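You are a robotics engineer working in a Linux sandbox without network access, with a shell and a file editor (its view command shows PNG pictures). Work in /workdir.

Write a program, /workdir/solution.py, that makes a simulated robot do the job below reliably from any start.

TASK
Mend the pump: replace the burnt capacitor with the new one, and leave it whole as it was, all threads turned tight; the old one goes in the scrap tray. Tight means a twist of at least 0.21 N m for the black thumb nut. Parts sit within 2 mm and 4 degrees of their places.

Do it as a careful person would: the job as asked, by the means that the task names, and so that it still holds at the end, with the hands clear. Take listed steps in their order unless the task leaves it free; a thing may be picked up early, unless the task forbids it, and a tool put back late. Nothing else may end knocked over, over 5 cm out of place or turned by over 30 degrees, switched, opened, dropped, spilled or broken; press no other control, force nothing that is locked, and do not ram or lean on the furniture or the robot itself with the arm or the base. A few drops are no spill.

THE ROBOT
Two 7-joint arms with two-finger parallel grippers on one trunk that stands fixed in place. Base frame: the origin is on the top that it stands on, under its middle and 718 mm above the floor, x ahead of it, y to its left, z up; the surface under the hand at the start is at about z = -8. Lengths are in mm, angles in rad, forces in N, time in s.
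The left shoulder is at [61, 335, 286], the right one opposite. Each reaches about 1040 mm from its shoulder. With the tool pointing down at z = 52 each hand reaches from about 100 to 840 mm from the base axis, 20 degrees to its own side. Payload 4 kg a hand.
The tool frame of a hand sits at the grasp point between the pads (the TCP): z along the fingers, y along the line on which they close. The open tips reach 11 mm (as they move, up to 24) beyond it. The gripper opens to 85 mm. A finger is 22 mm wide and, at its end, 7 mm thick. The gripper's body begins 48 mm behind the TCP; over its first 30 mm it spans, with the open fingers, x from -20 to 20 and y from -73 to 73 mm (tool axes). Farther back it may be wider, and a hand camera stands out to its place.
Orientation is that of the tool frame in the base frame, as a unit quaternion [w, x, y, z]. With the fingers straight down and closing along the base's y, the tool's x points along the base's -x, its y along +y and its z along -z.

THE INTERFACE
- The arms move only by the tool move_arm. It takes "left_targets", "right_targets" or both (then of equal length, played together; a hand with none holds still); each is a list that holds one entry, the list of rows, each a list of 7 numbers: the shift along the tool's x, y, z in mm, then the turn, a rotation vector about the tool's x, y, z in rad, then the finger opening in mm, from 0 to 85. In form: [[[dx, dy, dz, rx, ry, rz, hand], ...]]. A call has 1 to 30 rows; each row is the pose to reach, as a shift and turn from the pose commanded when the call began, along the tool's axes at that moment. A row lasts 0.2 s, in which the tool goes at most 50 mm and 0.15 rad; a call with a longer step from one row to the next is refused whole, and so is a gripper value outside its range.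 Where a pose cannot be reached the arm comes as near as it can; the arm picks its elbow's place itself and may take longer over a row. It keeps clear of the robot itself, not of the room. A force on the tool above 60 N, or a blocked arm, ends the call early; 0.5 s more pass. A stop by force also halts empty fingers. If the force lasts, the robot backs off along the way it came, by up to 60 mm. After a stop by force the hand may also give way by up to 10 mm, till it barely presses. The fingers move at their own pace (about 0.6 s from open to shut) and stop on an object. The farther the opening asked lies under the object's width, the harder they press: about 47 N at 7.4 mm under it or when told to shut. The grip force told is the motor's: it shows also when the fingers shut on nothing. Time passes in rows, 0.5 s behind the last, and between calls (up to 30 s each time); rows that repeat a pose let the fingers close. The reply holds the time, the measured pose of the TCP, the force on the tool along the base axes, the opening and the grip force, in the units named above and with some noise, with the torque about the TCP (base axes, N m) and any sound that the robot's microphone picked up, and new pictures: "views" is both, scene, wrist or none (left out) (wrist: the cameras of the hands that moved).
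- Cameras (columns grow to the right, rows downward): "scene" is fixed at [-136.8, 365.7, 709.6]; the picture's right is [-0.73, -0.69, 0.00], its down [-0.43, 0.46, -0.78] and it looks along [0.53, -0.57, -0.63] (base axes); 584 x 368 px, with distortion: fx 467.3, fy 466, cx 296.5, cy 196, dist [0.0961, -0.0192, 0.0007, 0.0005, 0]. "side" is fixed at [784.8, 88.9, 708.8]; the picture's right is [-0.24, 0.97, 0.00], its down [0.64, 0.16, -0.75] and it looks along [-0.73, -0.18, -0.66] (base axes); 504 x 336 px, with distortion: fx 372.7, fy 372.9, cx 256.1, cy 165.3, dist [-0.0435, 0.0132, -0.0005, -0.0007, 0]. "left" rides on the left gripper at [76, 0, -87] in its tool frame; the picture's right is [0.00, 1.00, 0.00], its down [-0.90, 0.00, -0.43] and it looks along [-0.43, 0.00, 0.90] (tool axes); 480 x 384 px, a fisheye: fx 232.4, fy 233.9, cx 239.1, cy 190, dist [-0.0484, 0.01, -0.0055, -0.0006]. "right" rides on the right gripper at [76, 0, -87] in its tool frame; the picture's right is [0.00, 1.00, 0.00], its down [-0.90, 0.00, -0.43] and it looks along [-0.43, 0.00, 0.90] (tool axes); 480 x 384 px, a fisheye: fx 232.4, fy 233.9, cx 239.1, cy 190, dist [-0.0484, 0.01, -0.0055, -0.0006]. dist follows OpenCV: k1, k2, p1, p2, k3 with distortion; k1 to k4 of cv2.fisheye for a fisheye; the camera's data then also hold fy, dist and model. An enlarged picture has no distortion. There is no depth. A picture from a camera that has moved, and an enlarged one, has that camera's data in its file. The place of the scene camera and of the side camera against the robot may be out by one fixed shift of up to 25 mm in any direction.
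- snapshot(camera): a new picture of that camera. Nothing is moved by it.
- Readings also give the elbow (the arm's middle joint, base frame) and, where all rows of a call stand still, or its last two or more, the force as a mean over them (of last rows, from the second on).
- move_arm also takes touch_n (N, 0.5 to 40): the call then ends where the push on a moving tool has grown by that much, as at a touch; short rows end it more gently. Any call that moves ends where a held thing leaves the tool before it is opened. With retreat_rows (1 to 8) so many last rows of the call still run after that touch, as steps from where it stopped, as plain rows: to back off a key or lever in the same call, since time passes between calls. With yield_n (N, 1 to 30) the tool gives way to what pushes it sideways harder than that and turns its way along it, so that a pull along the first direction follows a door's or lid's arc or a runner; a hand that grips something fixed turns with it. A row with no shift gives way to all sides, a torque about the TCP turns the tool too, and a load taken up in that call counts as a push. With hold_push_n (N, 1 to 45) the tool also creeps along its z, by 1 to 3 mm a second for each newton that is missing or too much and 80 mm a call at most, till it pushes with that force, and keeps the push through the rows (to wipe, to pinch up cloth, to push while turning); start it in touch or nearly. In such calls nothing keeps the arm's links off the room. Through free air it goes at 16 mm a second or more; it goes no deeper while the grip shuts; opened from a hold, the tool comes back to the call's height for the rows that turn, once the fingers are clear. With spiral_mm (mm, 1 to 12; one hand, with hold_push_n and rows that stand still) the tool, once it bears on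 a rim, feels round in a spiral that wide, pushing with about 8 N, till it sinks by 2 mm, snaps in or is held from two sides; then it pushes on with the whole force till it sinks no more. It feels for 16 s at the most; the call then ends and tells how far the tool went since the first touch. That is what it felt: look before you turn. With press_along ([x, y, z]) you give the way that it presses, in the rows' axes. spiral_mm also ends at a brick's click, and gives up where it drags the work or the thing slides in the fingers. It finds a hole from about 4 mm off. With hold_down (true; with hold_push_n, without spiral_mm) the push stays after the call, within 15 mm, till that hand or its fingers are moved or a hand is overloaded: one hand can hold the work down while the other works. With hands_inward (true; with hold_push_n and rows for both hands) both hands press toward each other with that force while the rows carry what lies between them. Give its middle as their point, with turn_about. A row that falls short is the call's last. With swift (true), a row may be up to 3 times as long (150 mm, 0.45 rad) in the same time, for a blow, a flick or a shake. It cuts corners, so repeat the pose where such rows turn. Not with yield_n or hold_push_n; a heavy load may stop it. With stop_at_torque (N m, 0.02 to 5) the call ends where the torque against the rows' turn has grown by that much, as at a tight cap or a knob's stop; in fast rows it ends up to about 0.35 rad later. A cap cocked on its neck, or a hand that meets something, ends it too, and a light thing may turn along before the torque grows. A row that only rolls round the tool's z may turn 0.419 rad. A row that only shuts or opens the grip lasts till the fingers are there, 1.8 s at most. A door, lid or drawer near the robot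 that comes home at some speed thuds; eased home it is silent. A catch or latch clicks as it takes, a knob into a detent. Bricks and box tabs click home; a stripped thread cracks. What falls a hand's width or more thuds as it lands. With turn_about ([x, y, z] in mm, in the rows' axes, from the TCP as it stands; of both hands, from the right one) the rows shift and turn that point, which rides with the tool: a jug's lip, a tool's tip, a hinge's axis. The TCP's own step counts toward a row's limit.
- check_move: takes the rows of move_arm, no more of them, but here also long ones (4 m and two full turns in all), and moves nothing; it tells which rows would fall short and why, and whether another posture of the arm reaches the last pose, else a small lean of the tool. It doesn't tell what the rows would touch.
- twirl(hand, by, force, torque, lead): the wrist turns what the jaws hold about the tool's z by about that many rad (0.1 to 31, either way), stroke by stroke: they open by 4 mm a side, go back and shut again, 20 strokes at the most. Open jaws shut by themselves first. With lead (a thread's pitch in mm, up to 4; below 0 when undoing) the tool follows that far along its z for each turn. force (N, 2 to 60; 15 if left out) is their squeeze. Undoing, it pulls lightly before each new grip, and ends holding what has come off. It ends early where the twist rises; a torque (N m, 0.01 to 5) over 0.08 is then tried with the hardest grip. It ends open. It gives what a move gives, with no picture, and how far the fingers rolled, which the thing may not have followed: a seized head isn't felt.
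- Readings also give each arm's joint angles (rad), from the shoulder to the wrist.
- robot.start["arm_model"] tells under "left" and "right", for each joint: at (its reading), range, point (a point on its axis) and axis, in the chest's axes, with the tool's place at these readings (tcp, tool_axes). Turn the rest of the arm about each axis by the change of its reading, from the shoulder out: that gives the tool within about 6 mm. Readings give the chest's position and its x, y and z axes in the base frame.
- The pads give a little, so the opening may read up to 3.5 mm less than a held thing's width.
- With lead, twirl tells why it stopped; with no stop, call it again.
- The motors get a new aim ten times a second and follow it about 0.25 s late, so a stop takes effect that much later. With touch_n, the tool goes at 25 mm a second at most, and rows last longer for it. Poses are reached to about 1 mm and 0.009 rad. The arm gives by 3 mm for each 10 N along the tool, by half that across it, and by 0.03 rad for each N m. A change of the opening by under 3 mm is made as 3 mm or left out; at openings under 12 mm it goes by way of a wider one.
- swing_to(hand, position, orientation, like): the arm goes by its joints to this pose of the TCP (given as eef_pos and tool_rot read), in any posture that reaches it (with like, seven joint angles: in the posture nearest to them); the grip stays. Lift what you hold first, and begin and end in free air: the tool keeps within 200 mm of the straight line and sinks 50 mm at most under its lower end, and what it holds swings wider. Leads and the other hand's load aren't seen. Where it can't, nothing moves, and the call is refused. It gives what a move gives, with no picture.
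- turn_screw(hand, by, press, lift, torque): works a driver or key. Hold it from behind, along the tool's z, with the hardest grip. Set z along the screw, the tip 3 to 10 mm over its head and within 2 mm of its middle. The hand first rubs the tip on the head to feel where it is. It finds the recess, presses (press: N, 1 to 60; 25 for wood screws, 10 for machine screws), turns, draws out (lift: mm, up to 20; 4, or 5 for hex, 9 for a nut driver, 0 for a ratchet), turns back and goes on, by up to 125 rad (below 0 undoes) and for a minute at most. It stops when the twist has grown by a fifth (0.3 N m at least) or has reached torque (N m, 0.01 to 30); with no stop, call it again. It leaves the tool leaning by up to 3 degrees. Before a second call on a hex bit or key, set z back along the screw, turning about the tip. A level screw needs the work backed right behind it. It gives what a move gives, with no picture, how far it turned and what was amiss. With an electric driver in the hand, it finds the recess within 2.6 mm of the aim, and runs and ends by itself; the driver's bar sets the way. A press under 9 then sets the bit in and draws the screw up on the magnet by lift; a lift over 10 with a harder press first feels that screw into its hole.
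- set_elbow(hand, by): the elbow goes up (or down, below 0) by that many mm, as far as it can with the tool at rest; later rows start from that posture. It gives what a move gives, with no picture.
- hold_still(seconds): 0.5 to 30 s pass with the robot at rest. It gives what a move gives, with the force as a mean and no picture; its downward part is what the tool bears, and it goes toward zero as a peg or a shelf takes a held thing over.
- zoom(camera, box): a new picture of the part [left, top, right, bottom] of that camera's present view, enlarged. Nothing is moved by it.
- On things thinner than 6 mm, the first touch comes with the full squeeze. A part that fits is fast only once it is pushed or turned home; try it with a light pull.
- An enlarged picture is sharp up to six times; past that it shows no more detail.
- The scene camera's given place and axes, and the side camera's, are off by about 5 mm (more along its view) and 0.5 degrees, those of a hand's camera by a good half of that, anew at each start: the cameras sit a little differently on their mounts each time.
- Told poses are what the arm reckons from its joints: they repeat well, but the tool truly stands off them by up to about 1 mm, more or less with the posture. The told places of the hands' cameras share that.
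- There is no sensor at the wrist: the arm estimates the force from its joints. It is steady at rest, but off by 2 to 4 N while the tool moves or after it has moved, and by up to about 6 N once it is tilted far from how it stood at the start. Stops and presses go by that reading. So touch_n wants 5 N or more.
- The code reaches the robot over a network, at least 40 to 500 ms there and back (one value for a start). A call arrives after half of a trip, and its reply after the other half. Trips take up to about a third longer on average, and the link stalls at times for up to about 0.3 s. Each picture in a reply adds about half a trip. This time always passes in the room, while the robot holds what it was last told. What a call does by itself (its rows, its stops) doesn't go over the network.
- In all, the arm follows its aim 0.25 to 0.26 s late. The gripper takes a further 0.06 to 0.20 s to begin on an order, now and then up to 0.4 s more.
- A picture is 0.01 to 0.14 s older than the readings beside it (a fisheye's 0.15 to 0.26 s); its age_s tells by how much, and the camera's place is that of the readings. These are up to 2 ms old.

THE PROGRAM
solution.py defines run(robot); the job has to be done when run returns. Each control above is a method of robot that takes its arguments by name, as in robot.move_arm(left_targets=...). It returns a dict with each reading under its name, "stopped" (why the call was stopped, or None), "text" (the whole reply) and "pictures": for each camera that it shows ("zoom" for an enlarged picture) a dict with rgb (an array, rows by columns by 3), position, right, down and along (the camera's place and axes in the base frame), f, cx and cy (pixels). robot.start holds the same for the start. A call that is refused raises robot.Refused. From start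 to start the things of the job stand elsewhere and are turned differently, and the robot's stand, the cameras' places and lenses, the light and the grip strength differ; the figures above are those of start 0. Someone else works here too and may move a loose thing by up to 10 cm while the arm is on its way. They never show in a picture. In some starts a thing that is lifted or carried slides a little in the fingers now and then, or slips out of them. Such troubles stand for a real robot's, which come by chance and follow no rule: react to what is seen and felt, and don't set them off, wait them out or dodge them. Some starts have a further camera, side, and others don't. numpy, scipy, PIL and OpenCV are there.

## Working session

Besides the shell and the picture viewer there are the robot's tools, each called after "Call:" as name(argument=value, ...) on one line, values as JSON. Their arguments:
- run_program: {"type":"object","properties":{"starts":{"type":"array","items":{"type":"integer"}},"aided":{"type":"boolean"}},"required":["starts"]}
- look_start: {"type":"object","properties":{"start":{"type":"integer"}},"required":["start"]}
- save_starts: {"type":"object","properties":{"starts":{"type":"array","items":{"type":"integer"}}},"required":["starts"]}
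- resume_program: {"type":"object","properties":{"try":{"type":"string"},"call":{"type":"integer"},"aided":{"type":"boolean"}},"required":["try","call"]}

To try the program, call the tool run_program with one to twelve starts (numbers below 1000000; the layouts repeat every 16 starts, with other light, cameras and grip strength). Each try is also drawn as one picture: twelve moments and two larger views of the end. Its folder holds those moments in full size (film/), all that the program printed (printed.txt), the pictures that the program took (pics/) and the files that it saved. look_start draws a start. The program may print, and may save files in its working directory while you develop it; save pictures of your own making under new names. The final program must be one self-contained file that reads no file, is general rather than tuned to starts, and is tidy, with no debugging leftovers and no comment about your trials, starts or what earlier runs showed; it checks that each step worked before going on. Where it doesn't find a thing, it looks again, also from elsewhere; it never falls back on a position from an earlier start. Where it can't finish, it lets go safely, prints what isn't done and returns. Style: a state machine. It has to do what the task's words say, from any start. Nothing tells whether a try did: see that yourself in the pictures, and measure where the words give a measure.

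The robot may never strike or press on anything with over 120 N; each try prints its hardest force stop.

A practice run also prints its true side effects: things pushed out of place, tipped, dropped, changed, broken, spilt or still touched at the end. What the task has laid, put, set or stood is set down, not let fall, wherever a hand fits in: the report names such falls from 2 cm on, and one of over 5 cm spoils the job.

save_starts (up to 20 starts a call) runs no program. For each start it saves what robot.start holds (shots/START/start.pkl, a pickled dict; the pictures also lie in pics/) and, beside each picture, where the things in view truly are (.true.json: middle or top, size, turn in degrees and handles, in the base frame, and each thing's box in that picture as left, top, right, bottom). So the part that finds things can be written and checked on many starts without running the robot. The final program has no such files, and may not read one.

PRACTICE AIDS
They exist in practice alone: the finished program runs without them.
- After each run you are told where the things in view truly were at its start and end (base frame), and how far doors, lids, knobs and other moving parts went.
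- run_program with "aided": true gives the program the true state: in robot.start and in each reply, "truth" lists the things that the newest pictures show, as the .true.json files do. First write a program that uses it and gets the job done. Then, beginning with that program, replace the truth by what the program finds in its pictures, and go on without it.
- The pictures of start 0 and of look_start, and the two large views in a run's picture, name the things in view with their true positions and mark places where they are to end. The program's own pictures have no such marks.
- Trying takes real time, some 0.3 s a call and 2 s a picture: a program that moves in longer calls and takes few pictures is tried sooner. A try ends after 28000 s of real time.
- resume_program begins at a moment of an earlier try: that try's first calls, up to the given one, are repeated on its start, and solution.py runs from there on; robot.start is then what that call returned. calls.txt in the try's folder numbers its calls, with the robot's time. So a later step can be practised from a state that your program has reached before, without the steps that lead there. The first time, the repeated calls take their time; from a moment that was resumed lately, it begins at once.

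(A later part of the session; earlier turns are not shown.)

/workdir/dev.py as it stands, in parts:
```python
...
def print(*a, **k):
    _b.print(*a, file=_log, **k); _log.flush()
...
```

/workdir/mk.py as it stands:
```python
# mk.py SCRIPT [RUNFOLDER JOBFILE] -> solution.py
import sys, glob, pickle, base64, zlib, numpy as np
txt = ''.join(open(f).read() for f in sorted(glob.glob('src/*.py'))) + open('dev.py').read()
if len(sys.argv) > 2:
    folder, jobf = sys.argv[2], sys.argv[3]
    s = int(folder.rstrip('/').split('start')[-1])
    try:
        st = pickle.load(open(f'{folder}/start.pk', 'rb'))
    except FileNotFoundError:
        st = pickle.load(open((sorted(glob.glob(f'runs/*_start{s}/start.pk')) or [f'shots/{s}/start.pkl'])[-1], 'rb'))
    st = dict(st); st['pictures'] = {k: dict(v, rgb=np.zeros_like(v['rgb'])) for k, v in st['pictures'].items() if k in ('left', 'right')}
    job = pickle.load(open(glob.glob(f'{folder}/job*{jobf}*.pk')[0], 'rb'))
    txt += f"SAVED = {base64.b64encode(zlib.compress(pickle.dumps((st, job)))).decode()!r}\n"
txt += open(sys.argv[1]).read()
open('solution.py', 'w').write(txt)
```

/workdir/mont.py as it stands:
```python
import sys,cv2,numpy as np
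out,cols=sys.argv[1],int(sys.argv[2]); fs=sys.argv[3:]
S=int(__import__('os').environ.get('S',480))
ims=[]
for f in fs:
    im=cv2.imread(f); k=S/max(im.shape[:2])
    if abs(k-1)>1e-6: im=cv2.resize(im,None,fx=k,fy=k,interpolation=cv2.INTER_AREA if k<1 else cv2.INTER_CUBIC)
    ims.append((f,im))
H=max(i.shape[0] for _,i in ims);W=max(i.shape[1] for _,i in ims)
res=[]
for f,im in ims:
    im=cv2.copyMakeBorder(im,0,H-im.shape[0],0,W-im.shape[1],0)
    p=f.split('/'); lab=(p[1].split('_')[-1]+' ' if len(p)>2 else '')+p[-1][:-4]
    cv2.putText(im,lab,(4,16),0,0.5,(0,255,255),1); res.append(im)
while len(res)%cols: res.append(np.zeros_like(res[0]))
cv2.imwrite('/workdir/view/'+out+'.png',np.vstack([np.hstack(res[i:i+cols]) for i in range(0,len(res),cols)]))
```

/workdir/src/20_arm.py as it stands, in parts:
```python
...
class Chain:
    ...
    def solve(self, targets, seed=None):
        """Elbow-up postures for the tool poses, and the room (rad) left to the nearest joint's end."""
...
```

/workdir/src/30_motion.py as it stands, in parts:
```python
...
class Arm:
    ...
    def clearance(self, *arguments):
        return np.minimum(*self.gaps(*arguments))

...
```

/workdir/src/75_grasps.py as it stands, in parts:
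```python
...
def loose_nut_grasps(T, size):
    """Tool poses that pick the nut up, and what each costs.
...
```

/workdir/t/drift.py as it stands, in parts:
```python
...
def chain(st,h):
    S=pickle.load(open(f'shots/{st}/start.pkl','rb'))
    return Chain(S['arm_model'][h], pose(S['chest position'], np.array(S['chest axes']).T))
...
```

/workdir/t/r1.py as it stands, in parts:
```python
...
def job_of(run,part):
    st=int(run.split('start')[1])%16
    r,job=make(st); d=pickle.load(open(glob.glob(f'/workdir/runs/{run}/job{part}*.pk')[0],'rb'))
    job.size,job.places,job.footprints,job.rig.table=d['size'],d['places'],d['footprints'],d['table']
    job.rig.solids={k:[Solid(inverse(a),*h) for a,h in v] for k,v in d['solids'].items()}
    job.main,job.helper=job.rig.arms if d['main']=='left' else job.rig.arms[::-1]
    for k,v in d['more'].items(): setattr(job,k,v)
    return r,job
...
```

```bash
cd /workdir && cat ll.sh; ./ll.sh 035_start90 "== tighten" 70 200; ls runs/035_start90 | head -50
```

```text
#!/bin/bash
# ll.sh RUN PATTERN N [WIDTH]
grep -v "swing_to" runs/$1/log.txt | grep -A$3 -m1 -- "$2" | sed -E 's/ q=\[[^]]*\]//; s/ M=\[[^]]*\]//; s/move_arm //; s/the force on the tool changed by as much as was asked/touch/' | cut -c1-${4:-160}
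== tighten #1 t=821.8 main=left size=0.960 table=0.6 cpu=0
  #2 left n=5  t=823.6 p=[252.5, 31.6, 251.5] F=[-0.2, 0.8, 2.2] w=50.4/0.0 
  picture v003_tighten_zl
  picture v004_tighten_zl
    fit nut 1 found 0.13 moved [ 0.98 -3.65 11.38] turned [-0.11  0.17  4.4 ]
  #5 left n=5  t=827.0 p=[256.7, 3.6, 254.8] F=[1.3, 2.2, -1.3] w=45.6/0.0 
  #6 left n=1  t=828.0 p=[256.6, 3.4, 255.2] F=[0.7, 1.8, -1.2] w=45.6/0.0 
  #7 left n=2  t=829.2 p=[258.1, 2.8, 255.2] F=[0.4, 1.8, 0.0] w=45.6/0.1 
  #8 left n=2  t=830.3 p=[257.6, 3.8, 255.3] F=[0.7, 1.2, 0.0] w=45.6/0.0 
  #9 left n=10 {'touch_n': 10.0} t=833.1 p=[256.7, 3.3, 205.5] F=[1.3, -1.8, 1.9] w=45.6/0.0 
  #10 twirl left n=0 {'by': 2.62, 'force': 25.0, 'lead': 1.0, 'torque': 0.42} t=835.7 p=[257.1, 4.2, 208.2] F=[1.8, -1.6, 0.9] w=0.0/30.8 fingers rolled: 0.0 | strokes: 0 | stopped: the grip shut on n
!! TROUBLE tighten the nut is not where it was ['tighten', 'turn_nut']
   place pump [257.41   3.44 176.75] x [-0.3  -0.95 -0.  ] z [-0. -0.  1.]
   place stud [257.41   3.44 176.75] x [-0.3  -0.95 -0.  ] z [-0. -0.  1.]
   place old [ 254.09 -254.53   14.21] x [-0.31 -0.66  0.69] z [0.29 0.62 0.73]
   place nut [257.41   3.44   0.63] x [-0.3  -0.95  0.  ] z [0. 0. 1.]
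   place cover [257.41   3.44 176.75] x [-0.3  -0.95 -0.  ] z [-0. -0.  1.]
   place leaflet [370.92  -7.67  -5.  ] x [-0. -1.  0.] z [ 0.5  -0.    0.87]
   place tray [ 260.56 -240.93   -5.  ] x [-0.09  1.    0.  ] z [0. 0. 1.]
   place block [238.89 208.9   -5.  ] x [0.14 0.99 0.  ] z [0. 0. 1.]
   place new [269.57  42.03 121.25] x [-0.3  -0.95 -0.  ] z [-0. -0.  1.]
tighten: the nut is not where it was
== recover #10 t=835.7 main=left size=0.960 table=0.6 cpu=1
  #11 left n=5  t=837.5 p=[257.4, 4.2, 233.1] F=[-0.1, -1.2, -0.2] w=0.0/31.0 
  #12 left n=9  t=841.0 p=[458.0, 275.7, 332.4] F=[0.2, -0.7, -0.7] w=0.0/30.6 
  #14 left n=8  t=847.7 p=[379.9, 559.9, 419.8] F=[3.4, -0.2, -0.8] w=0.0/30.2 
  #15 right n=8  t=850.2 p=[469.9, -309.5, 338.4] F=[0.4, 0.9, -0.4] w=85.1/0.1 
  #16 right n=7  t=853.2 p=[409.4, -85.4, 287.1] F=[0.1, 2.3, 0.0] w=85.1/0.0 
  picture v017_recover_zr
  #18 right n=8  t=856.6 p=[468.0, -346.0, 348.6] F=[0.9, 2.1, 0.5] w=85.1/0.1 
  #19 right n=7  t=858.8 p=[379.3, -561.3, 419.8] F=[0.8, 0.6, 0.8] w=85.1/0.0 
  #20 left n=9  t=862.3 p=[468.5, 283.2, 287.8] F=[-0.6, -0.9, -0.7] w=85.1/0.1 
  #21 left n=8  t=864.7 p=[317.7, 49.6, 146.9] F=[1.7, 0.8, 1.0] w=85.1/0.1 
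  picture v022_recover_zl
    fit nut 1 found 0.35 moved [ 0.71 -1.79  0.42] turned [-0.05  0.01  9.61]
    fit nut 1 found 0.32 moved [-0.03 -1.03  0.44] turned [-0.08  0.02 19.91]
    fit nut 1 found 0.59 moved [ 1.71 -1.75  4.03] turned [-22.24 -12.12   9.84]
    fit nut 1 found 0.65 moved [-6.32  0.91  2.81] turned [-22.71  11.58  -9.72]
   place nut [334.67  47.59  20.6 ] x [ 0.04 -0.98 -0.17] z [-0.4   0.14 -0.9 ]
== take_nut #22 t=864.7 main=left size=0.960 table=0.6 cpu=8
!! TROUBLE take_nut the left hand finds no room there ['take_nut', 'grasps', 'ranked']
take_nut: the left hand finds no room there
== recover #22 t=864.7 main=left size=0.960 table=0.6 cpu=8
== take_nut #22 t=864.7 main=right size=0.960 table=0.6 cpu=8
!! TROUBLE take_nut the right hand finds no room there ['take_nut', 'grasps', 'ranked']
take_nut: the right hand finds no room there
== recover #22 t=864.7 main=right size=0.960 table=0.6 cpu=8
== take_nut #22 t=864.7 main=left size=0.960 table=0.6 cpu=8
!! TROUBLE take_nut the left hand finds no room there ['take_nut', 'grasps', 'ranked']
take_nut: the left hand finds no room there
== recover #22 t=864.7 main=left size=0.960 table=0.6 cpu=8
== take_nut #22 t=864.7 main=right size=0.960 table=0.6 cpu=8
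!! TROUBLE take_nut the right hand finds no room there ['take_nut', 'grasps', 'ranked']
take_nut: the right hand finds no room there
== recover #22 t=864.7 main=right size=0.960 table=0.6 cpu=8
== take_nut #22 t=864.7 main=left size=0.960 table=0.6 cpu=8
!! TROUBLE take_nut the left hand finds no room there ['take_nut', 'grasps', 'ranked']
take_nut: the left hand finds no room there
== recover #22 t=864.7 main=left size=0.960 table=0.6 cpu=8
== take_nut #22 t=864.7 main=right size=0.960 table=0.6 cpu=8
!! TROUBLE take_nut the right hand finds no room there ['take_nut', 'grasps', 'ranked']
take_nut: the right hand finds no room there
== recover #22 t=864.7 main=right size=0.960 table=0.6 cpu=8
== take_nut #22 t=864.7 main=left size=0.960 table=0.6 cpu=8
!! TROUBLE take_nut the left hand finds no room there ['take_nut', 'grasps', 'ranked']
take_nut: the left hand finds no room there
== recover #22 t=864.7 main=left size=0.960 table=0.6 cpu=8
== take_nut #22 t=864.7 main=right size=0.960 table=0.6 cpu=8
!! TROUBLE take_nut the right hand finds no room there ['take_nut', 'grasps', 'ranked']
take_nut: the right hand finds no room there
== give_up #22 t=864.7 main=right size=0.960 table=0.6 cpu=8
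calls.txt
film
film.png
job001_tighten.pk
job010_recover.pk
job022_give_up.pk
job022_recover.pk
job022_take_nut.pk
log.txt
pics
printed.txt
solution.py
v003_tighten_zl.pkl
v003_tighten_zl.png
v004_tighten_zl.pkl
v004_tighten_zl.png
v017_recover_zr.pkl
v017_recover_zr.png
v022_recover_zl.pkl
v022_recover_zl.png
```

```bash
cd /workdir && cat src/75_grasps.py src/45_parts.py
```

```text
# ---------------------------------------------------------------- how the hands hold things

NUT_GRIP, COVER_GRIP, CAN_GRIP = 13.5, 28.0, 18.0     # how far the finger tips reach down each thing
LEANS = (0, 0.2, -0.2, 0.35, -0.35)                  # about the line on which the fingers close


def from_above(T, size, top, grip, width, rolls, leans, offsets=(0,)):
    """Tool poses that take a thing by its top, which is a point in its own frame; and what each costs."""
    ways = np.array(list(itertools.product(rolls, leans, offsets)))
    poses = [T @ downward((top - grip * Z) * size + (offset, 0, 2 * abs(lean)), roll) @ spin(lean * Y)
             @ shift(z=-finger_reach(width * size)) for roll, lean, offset in ways]
    return np.array(poses), np.abs(ways) @ (0, 40, 1.5) + 3 * (ways[:, 0] != rolls[0])


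def nut_grasps(T, size):
    return from_above(T, size, NUT_HEIGHT * Z, NUT_GRIP, NUT_WIDTH, ROLLS, (0,))[0]


def loose_nut_grasps(T, size):
    """Tool poses that pick the nut up, and what each costs.

    If it does not stand upright, the hand is to lean so far that it can set the nut down a quarter turn farther over."""
    sides = [T[:3, :3] @ heading(roll) for roll in ROLLS + NUT_FLAT] if abs(T[2, 2]) > 0.7 else [T[:3, 2]]
    foot = apply(T, NUT_HEIGHT / 2 * size * Z) - (NUT_GRIP - NUT_HEIGHT / 2) * size * Z
    poses, costs = [], []
    ways = (0, 1), (0.2, 1), (0.2, -1), (0.4, 1), (0.4, -1), (0.72, 1), (0.85, -1)
    for (lean, camera), side in itertools.product(ways, sides):
        tips = frame(foot + math.sin(lean) * (10 * Z - 5 * side), -Z, camera * side) @ spin(-camera * lean * Y)
        poses.append(tips @ shift(z=-finger_reach(NUT_WIDTH * size)))
        costs.append(60 * (lean > 0 if T[2, 2] > 0.7 else lean < 0.7))
    return np.array(poses), np.array(costs)


def cover_grasps(T, size):
    leans, offsets = (*LEANS, 0.7, -0.7), (0, 18, -18, 34, -34)
    return from_above(T, size, COVER_MIDDLE * X, COVER_GRIP, COVER_WIDTH, (math.pi, 0), leans, offsets)


def top_grasps(T, size):
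    return from_above(T, size, CAN_LENGTH * Z, CAN_GRIP, 2 * CAN_RADIUS, (math.pi, 0), LEANS)


def lying_grasps(can, size, way):
    """Tool poses that take a lying capacitor, what each costs, and how wide it is between the fingers.

    The ways: "foot" is across it near the blades with the camera on their side, so that the other hand can take
    it by its top; "across" is anywhere across it; "ends" is from the blades' tips to its top."""
    axis, radius = can[:3, 2], CAN_RADIUS * size
    width, least_depth = ((CAN_LENGTH + BLADE_LENGTH) * size, 7) if way == "ends" else (2 * radius, 3)
    if way == "foot":
        ways = [(12, -axis, lean) for lean in (0, 0.2, 0.45, 0.7)]
    else:
        places, side = ((12, 24, 36), axis) if way == "across" else ([(CAN_LENGTH - BLADE_LENGTH) / 2], np.cross(axis, Z))
        ways = itertools.product(places, (side, -side), np.linspace(-1, 1, 11 if way == "across" else 25))
    tips = oblong(finger_reach(width) * Z, 22, width + 26)
    poses, costs = [], []
    for place, camera_side, lean in ways:
        for tilt in (0,) if way == "ends" else (0, -0.2, 0.2, -0.35, 0.35):
            for depth in range(11, least_depth - 1, -2):
                T = (frame(apply(can, place * size * Z), -Z, camera_side) @ spin(tilt * X) @ spin(-lean * Y)
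                     @ shift(z=depth - finger_reach(width)))
                if apply(T, tips)[:, 2].min() > can[2, 3] - radius + 2:
                    poses.append(T)
                    costs.append(10 * abs(lean - 0.1) + 20 * abs(tilt) + 0.8 * (11 - depth))
    return np.array(poses), np.array(costs), width


def tips_on(point, T):
    """The tool pose, turned as T is, at which the shut finger tips rest on the point."""
    corners = oblong(finger_reach(0) * Z, 22, 14) @ T[:3, :3].T
    return pose(point - corners[corners[:, 2] < corners[:, 2].min() + 1].mean(0), T[:3, :3])


def presses(pump, size):
    """Tool poses at which shut finger tips hover 5 mm over the board, and what each costs.

    The nearer to the socket they press, the better they keep the pump from tipping."""
    poses, costs = [], []
    for spot in ((-6, 17), (-6, -17), (6, 16), (6, -16), (14, 0), (15, 12), (15, -12)):
        for azimuth, lean, roll in itertools.product(np.arange(-5, 6) * math.pi / 8, (0.6, 0.8, 1.0, 1.2), ROLLS[::3]):
            T = frame((0, 0, 0), -math.cos(lean) * Z - math.sin(lean) * heading(azimuth), Z) @ spin(roll * Z)
            poses.append(pump @ tips_on(size * np.array([*spot, BOARD[2]]) + 5 * Z, T))
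            costs.append(0.25 * spot[0] + 0.2 * abs(spot[1]))
    return np.array(poses), np.array(costs)


def leaning_cans(size):
    """Poses of a capacitor whose foot is on the floor, so that it lies down across the origin; and their costs."""
    points, poses, costs = np.vstack([can_points(size), *blade_points(size)]), [], []
    for lean, toward, roll in itertools.product((0.75, 0.5, 0.25), ROLLS, (0, math.pi)):
        T = spin(toward * Z) @ shift(x=-23) @ spin(lean * Y) @ shift(z=BLADE_LENGTH) @ spin(roll * Z)
        poses.append(shift(z=-apply(T, points)[:, 2].min()) @ T)
        costs.append(10 * math.sin(toward) ** 2 - 20 * lean)
    return np.array(poses), np.array(costs)


# ---------------------------------------------------------------- the parts, in mm at size 1

# The frames of the pump, the cover and the nut coincide when all is assembled: the origin lies where the stud
# leaves the cover, and x points at the pump's brass end. A capacitor's origin lies between its blades, x goes
# from one blade to the other and z points at its top.
PUMP_HEIGHT, STUD_HEIGHT = 183.0, 9.0
COVER_LENGTH, COVER_WIDTH, COVER_HEIGHT, COVER_MIDDLE = 94.6, 56.2, 63.0, -23.6
NUT_HEIGHT, NUT_WIDTH, NUT_BORE = 16.6, 28.5, 6.2
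NUT_TEETH = 14.8, 13.3, 11.6                         # outer and inner radius, height
NUT_COLLAR = 7.6, 4.1                                # outer and inner radius of the face that it stands on
CAN_LENGTH, CAN_RADIUS = 48.3, 14.8
NUT_FLAT, CAN_FLAT = math.pi / 12, math.pi / 16      # the rolls at which the fingers lie flat on them
BLADE_LENGTH, BLADE_WIDTH, BLADE_GAP = 10.3, 5.8, 11.8
SOCKET, BOARD = np.array([-42.1, 0.0, -57.8]), np.array([-24.0, 0.0, -57.8])
BOARD_LENGTH, BOARD_WIDTH = 87.5, 49.2
LEAFLET_WIDTH, LEAFLET_LEAN = 402.0, math.radians(30)
SIGN = np.array([(-43.5, 11.77, 0), (-30.9, -11.23, 0), (-56.1, -11.23, 0)])

# Boxes (middle, three half sizes) and cylinders (one end, the other end, radius) that contain each thing.
CAN_SHAPE = [((0, 0, 0), (0, 0, CAN_LENGTH), CAN_RADIUS), ((0, 0, -BLADE_LENGTH), (0, 0, 0), 6)]
SHAPES = {
    "pump": [((-122, 0, -115), (78, 0, -115), 49), ((78, 0, -115), (101, 0, -115), 17),
             ((62, 0, -115), (62, 0, -55), 17), ((-2, 0, -179), (75, 54, 4)), ((-10, 0, -165), (50, 30, 18)),
             ((COVER_MIDDLE, 0, -67), (48, 28, 10))],
    "stud": [((0, 0, -57), (0, 0, STUD_HEIGHT), 3)],
    "cover": [((COVER_MIDDLE, 0, -COVER_HEIGHT / 2), (COVER_LENGTH / 2, COVER_WIDTH / 2, COVER_HEIGHT / 2))],
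    "nut": [((0, 0, 0), (0, 0, NUT_HEIGHT), 15)],
    "old": CAN_SHAPE,
    "new": CAN_SHAPE,
    "tray": [((0, 0, 13), (50, 50, 13))],
    "block": [((0, 0, 4), (35, 35, 4)), ((0, 0, 0), (0, 0, 21), 16)],
    "leaflet": [((0, 80, 150), (222, 80, 158))],
}


def solids_of(name, T, size):
    return [rod(*apply(T, np.multiply(part[:2], size)), part[2] * size) if len(part) == 3
            else Solid(T @ pose(np.multiply(part[0], size)), *np.multiply(part[1], size)) for part in SHAPES[name]]


def balls_of(name, T, size):
    """Balls (x, y, z, radius) that fill the thing."""
    grid = (np.mgrid[-72:25:12, -18:19:12, -55:50:8].reshape(3, -1).T if name == "cover"
            else np.outer(np.arange(-9, 48, 4), Z)) * size
    depth = -np.min([solid.distance(grid) for solid in solids_of(name, np.eye(4), size)], axis=0)
    keep = (depth > 4) & (depth < 16)
    return np.c_[apply(T, grid[keep]), depth[keep]]


def can_points(size):
    """The capacitor's body, from the rim of its foot to the rim of its top."""
    return size * np.vstack([ring(CAN_RADIUS - 0.8), ring(CAN_RADIUS, 1.0), ring(CAN_RADIUS, CAN_LENGTH - 1.8),
                             ring(CAN_RADIUS - 1.35, CAN_LENGTH)])


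def reversed_can(T, size):
    return T @ shift(z=CAN_LENGTH * size) @ spin(math.pi * X)


def reversed_nut(T, size):
    return T @ shift(z=NUT_HEIGHT * size) @ spin(math.pi * X)


def blade_points(size):
    return [size * np.vstack([oblong(x * X + z * Z, 0.9, BLADE_WIDTH) for z in (0, -BLADE_LENGTH)])
            for x in (-BLADE_GAP / 2, BLADE_GAP / 2)]


def cover_points(size):
    """The cover with its rounded corners, the sign on it and the hole for the stud."""
    top = (oblong(COVER_MIDDLE * X, COVER_LENGTH - 6, COVER_WIDTH - 6)[:, None] + ring(3, n=16)).reshape(-1, 3)
    return [size * np.r_[top, top - COVER_HEIGHT * Z], size * SIGN, size * ring(4.1)]


def slot_points(size):
    """The brass rims of the two slots in the board."""
    return [size * oblong(SOCKET + x * X, 4.5, 9.6) for x in (-BLADE_GAP / 2, BLADE_GAP / 2)]
```

```bash
cd /workdir && cat src/30_motion.py
```

```text
# ---------------------------------------------------------------- moving

class Rig:
    """The robot with its latest readings, its two arms and what is known to stand in their way."""

    def __init__(self, robot):
        self.robot, self.readings = robot, dict(robot.start)
        self.table = 0.0
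        self.solids, self.heard = {}, []
        self.whim, self.dice = 0.0, np.random.default_rng(0)      # after a failure, choices vary and margins shrink
        chest = pose(robot.start["chest position"], np.array(robot.start["chest axes"]).T)
        self.arms = [Arm(self, name, Chain(robot.start["arm_model"][name], chest)) for name in HANDS]
        self.arms[0].other, self.arms[1].other = self.arms[1], self.arms[0]

    def call(self, control, **arguments):
        try:
            reply = getattr(self.robot, control)(**arguments)
        except self.robot.Refused as refusal:
            raise Trouble(f"{control} was refused: {refusal}") from None
        self.readings.update(reply)
        self.heard += [text for text in reply["text"].splitlines() if text.startswith("heard")]
        return reply

    def has_heard(self, sound):
        return any(sound in text for text in self.heard)

    def trunk_distance(self, points):
        """From each point to the robot's mast or the nearer of the columns that bear its shoulders."""
        return np.min([solid.distance(points) for solid in MAST]
                      + [np.linalg.norm((points - arm.chain.shoulder)[:, :2], axis=1) - 70 for arm in self.arms], axis=0)

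    def distance(self, points, ignore=()):
        """From each point to the nearest thing on the table."""
        return np.min([np.full(np.shape(points)[:-1], 1e3)]
                      + [solid.distance(points) for name, solids in self.solids.items() if name not in ignore
                         for solid in solids], axis=0)


class Arm:
    def __init__(self, rig, name, chain):
        self.rig, self.name, self.chain, self.other = rig, name, chain, None
        self.side = 1 if name == "left" else -1
        self.opening = min(85.0, self.width)
        self.holds, self.grasp, self.held_width, self.load = None, None, 0.0, ()
        self.aim, self.berth = self.pose, np.array([380, 560 * self.side, 420])
        self.resting = chain.solve(downward(self.berth, 0))[0][0]
        self.eye = Eye(self, rig.readings["pictures"][name])

    def reading(self, what):
        return np.array(self.rig.readings[f"{self.name}_{what}"], float)

    @property
    def pose(self):
        return pose(self.reading("eef_pos"), Rotation.from_quat(np.roll(self.reading("tool_rot"), -1)).as_matrix())

    @property
    def joints(self):
        return self.reading("joint angles")

    @property
    def width(self):
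        return float(self.reading("grip_width"))

    @property
    def squeezes(self):
        return self.reading("finger_force") > 5 and self.width > 8

    @property
    def posture(self):
        """The elbow-up posture for the present pose."""
        q, room = self.chain.solve(self.pose)
        q[0, 6] = self.joints[6] + wrap(q[0, 6] - self.joints[6])
        return q[0] if room[0] > -1 else self.joints

    @property
    def wound(self):
        """Left to itself, the elbow swings out and down as the hand moves and rolls."""
        return np.abs(self.joints - self.posture).max() > 0.6

    @contextlib.contextmanager
    def supposed_at(self, T, opening):
        """For planning ahead: meanwhile the arm counts as standing there."""
        readings = self.rig.readings
        self.rig.readings = {**readings, f"{self.name}_joint angles": self.chain.solve(T)[0][0],
                             f"{self.name}_eef_pos": T[:3, 3], f"{self.name}_tool_rot": quaternion(T),
                             f"{self.name}_grip_width": opening}
        try:
            yield
        finally:
            self.rig.readings = readings

    def balls(self, resting=False):
        centres, radii, _ = self.chain.balls(self.resting if resting else self.joints, self.width, self.load)
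        return centres[0], radii

    def gaps(self, q, opening, ignore=(), other=True):
        """For each posture, the least distance to the table and its things, and that to the rest of the robot.

        The robot's own parts count a little nearer than they are. With other=False the other arm is taken
        to be at rest."""
        centres, radii, n = self.chain.balls(q, opening, self.load)
        hand, links, link_radii = centres[:, :n], centres[:, :n + 14], radii[:n + 14]
        sway, margins = np.r_[np.zeros(n), np.linspace(0, 60, 6)], np.r_[np.full(n, 5), np.full(14, 12)]
        above = hand[..., 2] - radii[:n] - self.rig.table
        things = [self.rig.distance(centres[:, :n + 6], ignore) - radii[:n + 6] - sway,
                  np.where((above > -1) & (radii[:n] < 16), 1e3, above) if "table" in ignore else above]
        robot = [ball_gaps(links, link_radii, *self.other.balls(not other)) - 10,
                 ball_gaps(hand, radii[:n], centres[:, n + 9:], radii[n + 9:]) - 12]
        robot += [solid.distance(links) - link_radii - margins for solid in MAST]
        return np.hstack(things).min(1), np.hstack(robot).min(1)

    def clearance(self, *arguments):
        return np.minimum(*self.gaps(*arguments))

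    def rate(self, poses, opening, ignore=(), back=60.0, other=False):
        """How good each tool pose is, by the joints' room and the clearance there and that far back; -inf if unfit."""
        poses = np.reshape(poses, (-1, 4, 4))
        q, room = self.chain.solve(poses)
        rating, fit = np.full(len(poses), -np.inf), np.flatnonzero(room > 0.03)
        if len(fit):
            q_back, room_back = self.chain.solve(poses[fit] @ shift(z=-back), q[fit])
            room = np.minimum(room[fit], room_back)
            free = np.minimum(*(self.clearance(p, opening, ignore, other) for p in (q[fit], q_back)))
            free += min(4.0, 0.4 * self.rig.whim)
            rating[fit] = np.where((room > 0.03) & (free > 0), 0, -np.inf) + 10 * np.log(np.clip(room / 0.5, 0.01, 1))
            rating[fit] += 8 * np.log(np.clip((free + 2) / 27, 0.01, 1)) - 0.5 * np.abs(q[fit, 6] - self.joints[6])
            rating[fit] -= 6 * np.clip(np.abs(q[fit, 0]) - 1.2, 0, None)
        return rating

    def ranked(self, poses, opening, costs=0.0, ignore=(), back=60.0, other=False):
        """The fit ones of the tool poses, the best first."""
        rating = self.rate(poses, opening, ignore, back, other) - costs
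        rating += self.rig.whim * self.rig.dice.random(len(rating))
        if not np.any(rating > -np.inf):
            raise Barred(f"the {self.name} hand finds no room there")
        return np.reshape(poses, (-1, 4, 4))[[i for i in np.argsort(-rating) if rating[i] > -np.inf]]

    def act(self, control, **arguments):
        """One of the robot's own manoeuvres."""
        reply = self.rig.call(control, hand=self.name, **arguments)
        self.aim = self.pose
        if control == "twirl":
            self.opening = min(85.0, self.width)
        return reply

    def play(self, poses, opening=None, **options):
        """Runs through the poses, and tells why the robot stopped, if it did."""
        if opening is not None:
            self.opening = float(np.clip(opening, 0, 85))
        for first in range(0, len(poses), 30):
            part = poses[first:first + 30]
            moves = [inverse(self.aim) @ T for T in part]
            rows = [[*map(float, D[:3, 3]), *map(float, turn_vector(D[:3, :3])), self.opening] for D in moves]
            reply = self.rig.call("move_arm", **{f"{self.name}_targets": [rows]}, **options)
            stop = reply["stopped"] or ("out of reach" if "out of reach" in reply["text"] else None)
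            adrift = gap(self.pose, part[-1])[0] > 3 + np.linalg.norm(self.reading("wrist_force"))
            self.aim = self.pose if stop or adrift or "hold_push_n" in options else part[-1]
            if self.holds and self.width < self.held_width - 3:
                raise Trouble(f"the {self.holds} slipped out of the {self.name} hand")
            if stop:
                return stop
        return None

    def go(self, T, opening=None, step=40.0, within=None):
        """Straight to the pose; with within (mm), corrected until it reads that near."""
        stop = self.play(line(self.aim, T, step), opening)
        for _ in range(2 if within else 0):
            distance, angle = gap(self.pose, T)
            if stop or distance + 30 * angle < within + 0.1:
                break
            stop = self.play([self.aim @ inverse(self.pose) @ T] * 2)
        if stop:
            raise Trouble(f"the {self.name} arm stopped short: {stop}")

    def advance(self, distance, step=40.0):
        self.go(self.aim @ shift(z=distance), step=step)

    def rise(self, distance, step=40.0):
        self.go(shift(z=distance) @ self.aim, step=step)

    def grip(self, opening):
        self.play([self.aim], opening)

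    def feel(self, T, step=1.2, force=7.0):
        """Slowly toward the pose; tells whether the tool met something on the way."""
        stop = self.play(line(self.aim, T @ inverse(self.pose) @ self.aim, step), touch_n=force)
        if stop and "as was asked" not in stop:
            raise Trouble(f"the {self.name} arm stopped short: {stop}")
        return bool(stop)

    def meets(self, T, force=10.0):
        """Feels its way to the pose more briskly. The force reading jumps at times, so a touch has to come twice."""
        return self.feel(T, 5, force) and self.feel(T, 5, force)

    def tug(self):
        """Tells by a light pull whether the load sits fast."""
        before, height = self.aim, self.pose[2, 3]
        self.go(shift(z=4.5) @ before, step=1.0)
        fast = self.pose[2, 3] < height + 1
        self.go(before, step=2)
        return fast

    def peck(self, T, start, end):
        """Feels down from one height over the tool pose to the other, and tells where the tool then stands."""
        self.go(shift(z=start) @ T, step=15, within=0.4)
        self.feel(shift(z=end) @ T, 1.0, 12)
        return self.pose[:3, 3]

    def seat(self, T, rim, sunk, doubt):
        """Pecks round the tool pose T, at which the load is home, until the load sinks to that height over it.

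        Where it misses, it stands at the height of the rim; doubt is how far off T may be to the side."""
        grid = np.mgrid[-4:4.1:0.25, -4:4.1:0.25].transpose(1, 2, 0)
        chance, height = np.exp(-(grid ** 2).sum(-1) / (2 * doubt ** 2)), rim
        for _ in range(10):
            spot = shift(*grid.reshape(-1, 2)[ndimage.gaussian_filter(chance, 2.4).argmax()]) @ T
            *miss, height = self.peck(spot, height + 3, sunk - 10) - T[:3, 3]
            if height < sunk:
                return
            chance *= 1 - 0.8 * np.exp(-(np.linalg.norm(grid - miss, axis=-1) / 0.9) ** 4)
            self.rise(height + 5 - self.aim[2, 3] + T[2, 3])
            if height > rim + 5:
                break
        raise Trouble(f"the {self.holds} does not go in")

    def press(self, height, force, sound):
        """Pushes straight down with up to that force, until the sound comes or the tool is at that height.

        The arm gives to the side as well, so the aim is put right as the force grows."""
        start = self.pose
        for _ in range(16):
            missing, sunk = force - self.reading("wrist_force")[2], start[2, 3] - self.pose[2, 3]
            if missing < 2 or self.pose[2, 3] < height or self.rig.has_heard(sound):
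                break
            deeper = shift(z=-sunk - min(5.0, 0.45 * missing)) @ start
            if self.play(line(self.aim, deeper @ inverse(self.pose) @ self.aim, 1.5)):
                break
        self.go(self.pose, step=5)

    def lift_elbow(self, ignore=()):
        wanted, T = self.posture, self.aim
        if not self.wound or abs(wanted[6]) > 3.0:
            return
        things, robot = self.gaps(np.linspace(self.joints, wanted, 12), self.width, ignore)
        if things.min() > min(15, things[0] - 3) and robot.min() > min(0, robot[0] - 10):
            with contextlib.suppress(Trouble):
                self.act("swing_to", position=T[:3, 3].tolist(), orientation=quaternion(T), like=wanted.tolist())
                self.aim = T

    def waypoints(self, here, goal):
        """The two postures, those above and behind them, and some high over the middle of the table."""
        ends = self.chain.forward([here, goal])[0]
        near = [shift(z=max(25, height + self.rig.table - T[2, 3])) @ T for height in (150, 220, 300, 380) for T in ends]
        q, room = self.chain.solve([*near, *ends @ shift(z=-90)], np.tile([here, goal], (5, 1)))
        hubs = self.chain.solve([downward((x, y * self.side, 420), 0) for x in (190, 330, 450) for y in (-150, 100, 400)])[0]
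        hubs[:, 6] = (here[6] + goal[6]) / 2
        stops = np.vstack([q[room > -0.5], hubs])
        return np.vstack([here, goal, stops[np.all((stops > self.chain.range[:, 0]) & (stops < self.chain.range[:, 1]), 1)]])

    def route(self, goal, opening, ignore=()):
        """Postures from here to the goal posture that keep clear of everything, or None."""
        stops = self.waypoints(self.posture, goal)
        ends, end_gaps = self.chain.forward(stops[:2])[0], self.clearance(stops[:2], opening, ignore)

        @functools.cache
        def leg(a, b):
            path = np.linspace(stops[a], stops[b], 2 + int(np.abs(stops[b] - stops[a]).max() / 0.02))[1:]
            places = self.chain.forward(path)[0][:, :3, 3]
            wanted = np.minimum(20, np.min([g - 3 + 0.12 * np.linalg.norm(places - T[:3, 3], axis=1)
                                            for g, T in zip(end_gaps, ends)], axis=0))
            return path if np.all(self.clearance(path, opening, ignore) >= wanted) else None

        lengths = np.linalg.norm(stops[:, None] - stops, axis=-1) + 0.05
        while True:
            following, order = dijkstra(lengths, indices=1, return_predecessors=True)[1], [0]
            if following[0] < 0:
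                return None
            while order[-1] != 1:
                order.append(following[order[-1]])
            blocked = next((pair for pair in zip(order, order[1:]) if leg(*pair) is None), None)
            if blocked is None:
                return np.vstack([leg(*pair) for pair in zip(order, order[1:])])
            lengths[blocked] = lengths[blocked[::-1]] = np.inf

    def way(self, goals, opening, ignore=()):
        """The first of the goal poses that has a free way, and the postures along it."""
        goals, barred = np.reshape(goals, (-1, 4, 4)), []
        for T, goal, room in zip(goals, *self.chain.solve(goals)):
            novel = len(barred) < 12 and all(np.abs(goal - q)[:6].max() > 0.1 * len(barred) for q in barred)
            if room > 0 and novel and self.gaps(goal, opening)[1] > -8:
                path = self.route(goal, opening, ignore)
                if path is not None:
                    return T, path
                barred.append(goal)
        raise Barred(f"the {self.name} arm has no free way")

    def travel(self, goals, opening=None, within=None, ignore=()):
        """Round the obstacles, with the elbow up, to the first of the goal poses that has a free way; gives it."""
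        T, path = self.way(goals, (self.width, opening or self.width), ignore)
        poses, along = [self.aim], list(self.chain.forward(path)[0][:-1]) + [T]
        for now, ahead in zip(along, along[1:]):
            distance, angle = gap(poses[-1], ahead)
            if distance > (22 if self.holds else 44) or angle > 0.135:
                poses.append(now)
        self.lift_elbow(ignore)
        for leg in np.array_split(poses[1:] + [T], 1 + len(poses) // 14):
            stop = self.play(leg, opening)
            if stop:
                raise Trouble(f"the {self.name} arm stopped on its way: {stop}")
            self.lift_elbow(ignore)
        if within:
            self.go(T, within=within)
        return T


def ball_gaps(centres, radii, others, other_radii):
    """For each ball of each posture, the gap to the nearest of the other balls."""
    square = ((centres ** 2).sum(-1)[..., None] + (others ** 2).sum(-1)[..., None, :]
              - 2 * centres @ np.swapaxes(others, -1, -2))
    return (np.sqrt(np.maximum(square, 0)) - other_radii).min(-1) - radii
```

```bash
cd /workdir && cat off.py; cat t/r1.py | head -40; S=420 python3 mont.py m 2 runs/035_start90/v017*.png runs/035_start90/v022*.png
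```

```text
# offline helpers: load the sources and saved views
import glob, pickle, types, sys, os
def load_src():
    g = {}
    for f in sorted(glob.glob('/workdir/src/*.py')):
        exec(compile(open(f).read(), f, 'exec'), g)
    return g
globals().update({k: v for k, v in load_src().items() if not k.startswith('__')})
np.set_printoptions(precision=2, suppress=True, linewidth=220)
class FakeEye:
    def __init__(self): self.correction = np.zeros(6)
def load(path, eye=None):
    path = path.rsplit('.', 1)[0] if path.endswith(('.png', '.pkl')) else path
    d = pickle.load(open(path + '.pkl', 'rb'))
    v = View.__new__(View); v.__dict__.update(d)
    v.rgb = cv2.imread(path + '.png')[:, :, ::-1].copy()
    if eye is None:
        eye = FakeEye(); eye.correction = d.get('correction', np.zeros(6)).copy()
    v.eye = eye; v.path = path
    return v
def draw(v, pts, colour=(0, 255, 0), im=None, r=1):
    if im is None: im = v.rgb[:, :, ::-1].copy()
    for p in np.reshape(v.project(pts), (-1, 2)):
        if np.abs(p).max() < 5000: cv2.circle(im, (int(round(p[0] * 16)), int(round(p[1] * 16))), r * 16, colour, -1, cv2.LINE_AA, 4)
    return im
def sheet(name, ims, cols=4, size=360, labels=None):
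    out = []
    for i, im in enumerate(ims):
        k = size / max(im.shape[:2]); im = cv2.resize(im, None, fx=k, fy=k, interpolation=cv2.INTER_AREA if k < 1 else cv2.INTER_CUBIC)
        if im.ndim == 2: im = cv2.cvtColor(im, cv2.COLOR_GRAY2BGR)
        if labels: cv2.putText(im, str(labels[i]), (4, 14), 0, 0.45, (0, 255, 255), 1)
        out.append(im)
    H = max(i.shape[0] for i in out); W = max(i.shape[1] for i in out)
    out = [cv2.copyMakeBorder(i, 0, H - i.shape[0], 0, W - i.shape[1], 0) for i in out]
    while len(out) % cols: out.append(np.zeros_like(out[0]))
    cv2.imwrite(f'/workdir/view/{name}.png', np.vstack([np.hstack(out[i:i + cols]) for i in range(0, len(out), cols)]))
def bench(v):
    b = Job.__new__(Job); b.size = v.size; b.places = dict(v.places); b.misses = []; b.fitted = set(); b.views = []
    b.rig = Rig.__new__(Rig); b.rig.table = v.table; b.rig.solids = {}
    for k, T in v.places.items():
        if k not in (v.holds, v.other_holds): b.note(k, T)
    return b
import sys; sys.path.insert(0,'/workdir')
from fake2 import *
import pickle,glob
def job_of(run,part):
    st=int(run.split('start')[1])%16
    r,job=make(st); d=pickle.load(open(glob.glob(f'/workdir/runs/{run}/job{part}*.pk')[0],'rb'))
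    job.size,job.places,job.footprints,job.rig.table=d['size'],d['places'],d['footprints'],d['table']
    job.rig.solids={k:[Solid(inverse(a),*h) for a,h in v] for k,v in d['solids'].items()}
    job.main,job.helper=job.rig.arms if d['main']=='left' else job.rig.arms[::-1]
    for k,v in d['more'].items(): setattr(job,k,v)
    return r,job
if __name__=='__main__':
    r,job=job_of('025_start80','268_take')
    poses,costs=cover_grasps(job.places['cover'],job.size)
    ways=list(itertools.product((3.14,0),(*LEANS,.7,-.7),(0,25,-25)))
    for a in job.rig.arms:
        for op in (75,66):
            rt=a.rate(poses,op,('cover',)); print(a.name,op,[(w,round(x)) for w,x in zip(ways,rt) if x>-1e9])
    r,job=job_of('023_start71','496_take')
    T=reversed_nut(job.places['nut'],job.size); T[2,3]=job.rig.table+16.5
    poses,costs=loose_nut_grasps(T,job.size)
    for a in job.rig.arms: print(a.name,a.rate(poses,42,('nut','table')))
    T[:2,3]=(170,-190)
    poses,costs=loose_nut_grasps(T,job.size)
    for a in job.rig.arms: print(a.name,a.rate(poses,42,('nut','table')))
    print(inverse(poses[0])@T, inverse(poses[1])@T, poses[0], poses[1])
```

View /workdir/view/m.png

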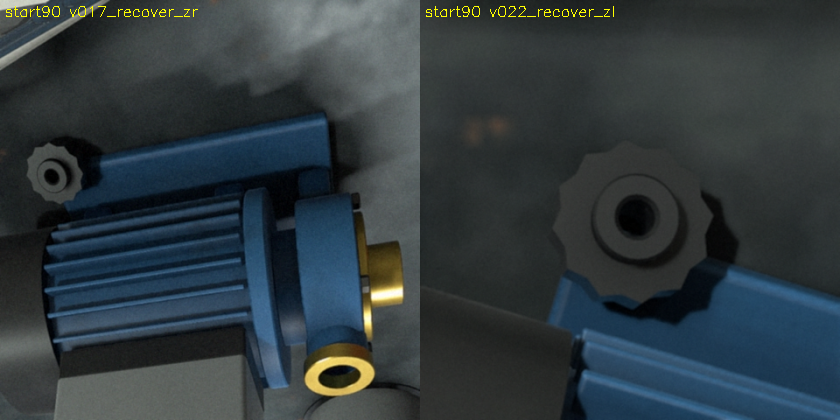

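```bash
cd /workdir && cat src/20_arm.py && cat > t/r2.py <<'EOF'
import sys; sys.path.insert(0,'/workdir/t')
from r1 import *
r,job=job_of('035_start90','022_take')
poses,costs=loose_nut_grasps(job.places['nut'],job.size)
for a in job.rig.arms:
    q,room=a.chain.solve(poses)
    for ig in (('nut','table'),('nut','table','leaflet'),('nut','table','pump')):
        c=a.clearance(q,42,ig,False)
        c[room<0.03]=-999
        i=np.argsort(-c)[:5]
        print(a.name,ig,[(k//12,k%12,round(c[k],1)) for k in i])
print(job.rig.solids['leaflet'][0].__dict__)
EOF
python3 t/r2.py
```

```text
# ---------------------------------------------------------------- the robot's own shape

MAST = [rod((0, 0, -20), (0, 0, -4), 54), rod((0, 0, -20), (0, 0, 85), 48), Solid(shift(-15, 0, 92), 88, 34, 16),
        rod((0, 0, 90), (-270, 0, 1100), 22)]


def finger_reach(opening):
    """How far the finger tips stand out beyond the TCP."""
    return 24.0 - 13.0 * (opening / 85.0) ** 2.4


def hand_balls(openings):
    """The hand, at one opening or at several at once, as balls (x, y, z, radius) in the tool frame."""
    balls = []
    for side in (-1, 1):
        for opening in np.unique(np.round(openings)):
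            y, tip = opening / 2, finger_reach(opening)
            balls += [(x, side * (y + 3.5), tip - z, 4.5) for x in (-7, 0, 7) for z in (4.5, 12, 20)]
            balls += [(x, side * (y + 7), tip - 31, 8) for x in (-5, 5)]
            balls += [(x, side * (y + 15), tip - 46, 13) for x in (-5, 5)]
            balls += [(0, side * (31 + 0.55 * y), -58, 19)]
        balls += [(0, side * 44, -78, 20), (0, side * 20, -68, 21), (62, side * 26, -158, 24)]
    balls += [(0, 0, z, 44) for z in (-112, -150)] + [(0, 0, z, 47) for z in (-195, -240, -300)]
    balls += [(84, 0, -102, 25), (60, 0, -158, 27), (-56, 0, -100, 24)]
    return np.array(balls, float)


class Chain:
    """Forward and inverse kinematics of one arm, for many postures at a time."""

    def __init__(self, model, chest):
        self.at, self.range = np.array(model["at"]), np.array(model["range"])
        self.point, self.axis = apply(chest, model["point"]), unit(model["axis"]) @ chest[:3, :3].T
        tool = np.array(model["tool_axes"])
        self.tool = chest @ frame(model["tcp"], tool[2], tool[0])
        self.sense = np.sign(self.axis[6] @ self.tool[:3, 2])
        self.cross = np.cross(np.eye(3), self.axis[:, None, :])
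        self.shoulder = np.r_[self.point[0, :2], self.point[1, 2]]

    def forward(self, q):
        """The tool poses, and each joint's point and axis."""
        d = (np.atleast_2d(q) - self.at)[..., None, None]
        steps = np.eye(3) + np.sin(d) * self.cross + (1 - np.cos(d)) * (self.cross @ self.cross)
        T = np.tile(np.eye(4), (len(d), 1, 1))
        points, axes = np.zeros((2, len(d), 7, 3))
        for i in range(7):
            points[:, i] = T[:, :3, :3] @ self.point[i] + T[:, :3, 3]
            axes[:, i] = T[:, :3, :3] @ self.axis[i]
            T[:, :3, :3] = T[:, :3, :3] @ steps[:, i]
            T[:, :3, 3] = points[:, i] - T[:, :3, :3] @ self.point[i]
        return T @ self.tool, points, axes

    def solve(self, targets, seed=None):
        """Elbow-up postures for the tool poses, and the room (rad) left to the nearest joint's end."""
        targets = np.array(targets).reshape(-1, 4, 4)
        q = self.first_guess(targets) if seed is None else np.zeros((len(targets), 7)) + seed
        free = [0, 1, 3, 4, 5, 6]
        for _ in range(14):
            T, points, axes = self.forward(q)
            miss = np.c_[(targets[:, :3, 3] - T[:, :3, 3]) / 300,
                         turn_vector(targets[:, :3, :3] @ T[:, :3, :3].transpose(0, 2, 1))]
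            J = np.concatenate([np.cross(axes, T[:, None, :3, 3] - points) / 300, axes], -1)[:, free]
            dq = np.linalg.solve(J @ J.transpose(0, 2, 1) + 1e-4 * np.eye(6), J @ miss[..., None])[..., 0]
            q[:, free] += dq / np.maximum(1, np.abs(dq).max(1, keepdims=True) / 0.6)
            if np.abs(miss).max() < 1e-4:
                break
        if seed is None:
            q = wrap(q)
        room = np.minimum(q - self.range[:, 0], self.range[:, 1] - q)
        room[:, 3] = np.minimum(room[:, 3] * 2, q[:, 3] - 0.25)
        room[:, 5] = np.minimum(room[:, 5], q[:, 5] - 0.1)
        return q, np.where(np.abs(miss).max(1) < 2e-3, room.min(1), -1.0)

    def first_guess(self, targets):
        links = np.linalg.norm([self.point[3] - self.point[1], self.point[5] - self.point[3]], axis=1)
        wrist = targets[:, :3, 3] - np.linalg.norm(self.tool[:3, 3] - self.point[5]) * targets[:, :3, 2] - self.shoulder
        reach = np.linalg.norm(wrist, axis=1)
        q = np.zeros((len(targets), 7))
        q[:, 0] = np.arctan2(wrist[:, 1], wrist[:, 0]) * self.axis[0, 2]
        q[:, 3] = np.arccos(np.clip((reach ** 2 - links @ links) / (2 * links.prod()), -0.95, 0.99))
        q[:, 1] = np.arccos(wrist[:, 2] / reach) - np.arctan2(links[1] * np.sin(q[:, 3]),
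                                                              links[0] + links[1] * np.cos(q[:, 3]))
        for joint, moved, wanted in ((4, 5, None), (5, 6, targets[:, :3, 2]), (6, None, targets[:, :3, 0])):
            T, points, axes = self.forward(q)
            about = axes[:, joint]
            if joint == 4:
                now, wanted = axes[:, 5], np.cross(T[:, :3, 2], targets[:, :3, 2])
            else:
                now = T[:, :3, 2 if joint == 5 else 0]
            q[:, joint] = np.arctan2((np.cross(now, wanted) * about).sum(1), (now * wanted).sum(1))
        return q

    def balls(self, q, opening, load=()):
        """The hand, what it holds and the arm as balls in the base frame, and how many belong to the hand."""
        T, p, _ = self.forward(q)
        own = np.vstack([hand_balls(opening), np.reshape(load, (-1, 4))])
        hand = own[:, :3] @ T[:, :3, :3].transpose(0, 2, 1) + T[:, None, :3, 3]
        links = [(5, 3, t, 47) for t in np.linspace(0, 1, 6)] + [(3, 1, t, 50) for t in np.linspace(0, 1, 8)]
        arm = np.stack([p[:, a] + (p[:, b] - p[:, a]) * t for a, b, t, _ in links], 1)
        column = np.tile(self.shoulder - np.outer(np.arange(1, 6) * 55.0, Z), (len(T), 1, 1))
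        return (np.concatenate([hand, arm, column], 1),
                np.r_[own[:, 3], [link[3] for link in links], [52] * 5], len(own))

left ('nut', 'table') [(np.int64(1), np.int64(10), np.float64(-14.4)), (np.int64(6), np.int64(11), np.float64(-14.5)), (np.int64(5), np.int64(11), np.float64(-17.7)), (np.int64(4), np.int64(8), np.float64(-18.4)), (np.int64(3), np.int64(10), np.float64(-19.7))]
left ('nut', 'table', 'leaflet') [(np.int64(6), np.int64(9), np.float64(11.4)), (np.int64(5), np.int64(9), np.float64(10.9)), (np.int64(5), np.int64(10), np.float64(3.0)), (np.int64(3), np.int64(9), np.float64(0.7)), (np.int64(6), np.int64(8), np.float64(-2.1))]
left ('nut', 'table', 'pump') [(np.int64(5), np.int64(6), np.float64(10.8)), (np.int64(3), np.int64(6), np.float64(6.6)), (np.int64(5), np.int64(11), np.float64(3.7)), (np.int64(6), np.int64(11), np.float64(3.4)), (np.int64(4), np.int64(6), np.float64(3.2))]
right ('nut', 'table') [(np.int64(2), np.int64(10), np.float64(-14.4)), (np.int64(1), np.int64(10), np.float64(-14.4)), (np.int64(4), np.int64(10), np.float64(-14.4)), (np.int64(6), np.int64(11), np.float64(-14.5)), (np.int64(5), np.int64(11), np.float64(-17.7))]
right ('nut', 'table', 'leaflet') [(np.int64(6), np.int64(9), np.float64(11.4)), (np.int64(5), np.int64(9), np.float64(10.9)), (np.int64(5), np.int64(10), np.float64(3.0)), (np.int64(6), np.int64(10), np.float64(2.9)), (np.int64(3), np.int64(9), np.float64(0.7))]
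right ('nut', 'table', 'pump') [(np.int64(5), np.int64(6), np.float64(10.8)), (np.int64(3), np.int64(6), np.float64(6.6)), (np.int64(6), np.int64(6), np.float64(6.3)), (np.int64(5), np.int64(5), np.float64(4.8)), (np.int64(5), np.int64(11), np.float64(3.7))]
{'to_own': array([[  -0.  ,   -1.  ,    0.  ,   -7.67],
       [   0.87,   -0.  ,   -0.5 , -403.72],
       [   0.5 ,   -0.  ,    0.87, -331.13],
       [   0.  ,    0.  ,    0.  ,    1.  ]]), 'half': array([222.,  80., 158.])}
```

```bash
cd /workdir && python3 mk.py go.py runs/031_start116 189_pick_new && ls -la solution.py
```

```text
-rw-r--r-- 1 agent agent 121271 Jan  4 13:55 solution.py
```

Call:
resume_program(try="031_start116", call=189, aided=true)

```text
start 116: the program ran to its end; ended at 691 s after 77 calls; force stops 0; side effects: none; picture: runs/036_start116/film.png
truly, at the start (base frame, mm): blue water pump middle [204.0, 372.0, 95.0], turned 72.0 degrees; grey terminal cover middle [199.0, 359.0, 156.0], turned 72.0 degrees; new capacitor middle [16.0, 66.0, 6.0], turned 69.0 degrees; black thumb nut middle [207.0, 384.0, 200.0], turned 72.0 degrees; scrap tray top [118.0, 634.0, -6.0], turned 63.0 degrees
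truly, at the end (base frame, mm): blue water pump middle [204.0, 372.0, 95.0], turned 72.0 degrees; grey terminal cover middle [149.0, 118.0, 25.0], turned -2.0 degrees; new capacitor middle [71.0, 56.0, 6.0], turned 78.0 degrees; black thumb nut middle [177.0, -3.0, -1.0], turned 61.0 degrees; burnt capacitor middle [121.0, 640.0, 10.0], turned -27.0 degrees; scrap tray top [118.0, 634.0, -6.0], turned 63.0 degrees
pick_new#10: the right hand met something on its way in
pick_new#23: the right hand met something on its way in
pick_new#35: the right hand met something on its way in
pick_new#48: the right hand met something on its way in
pick_new#60: the right hand met something on its way in
pick_new#71: the right hand met something on its way in
END give_up 690.9 right
```

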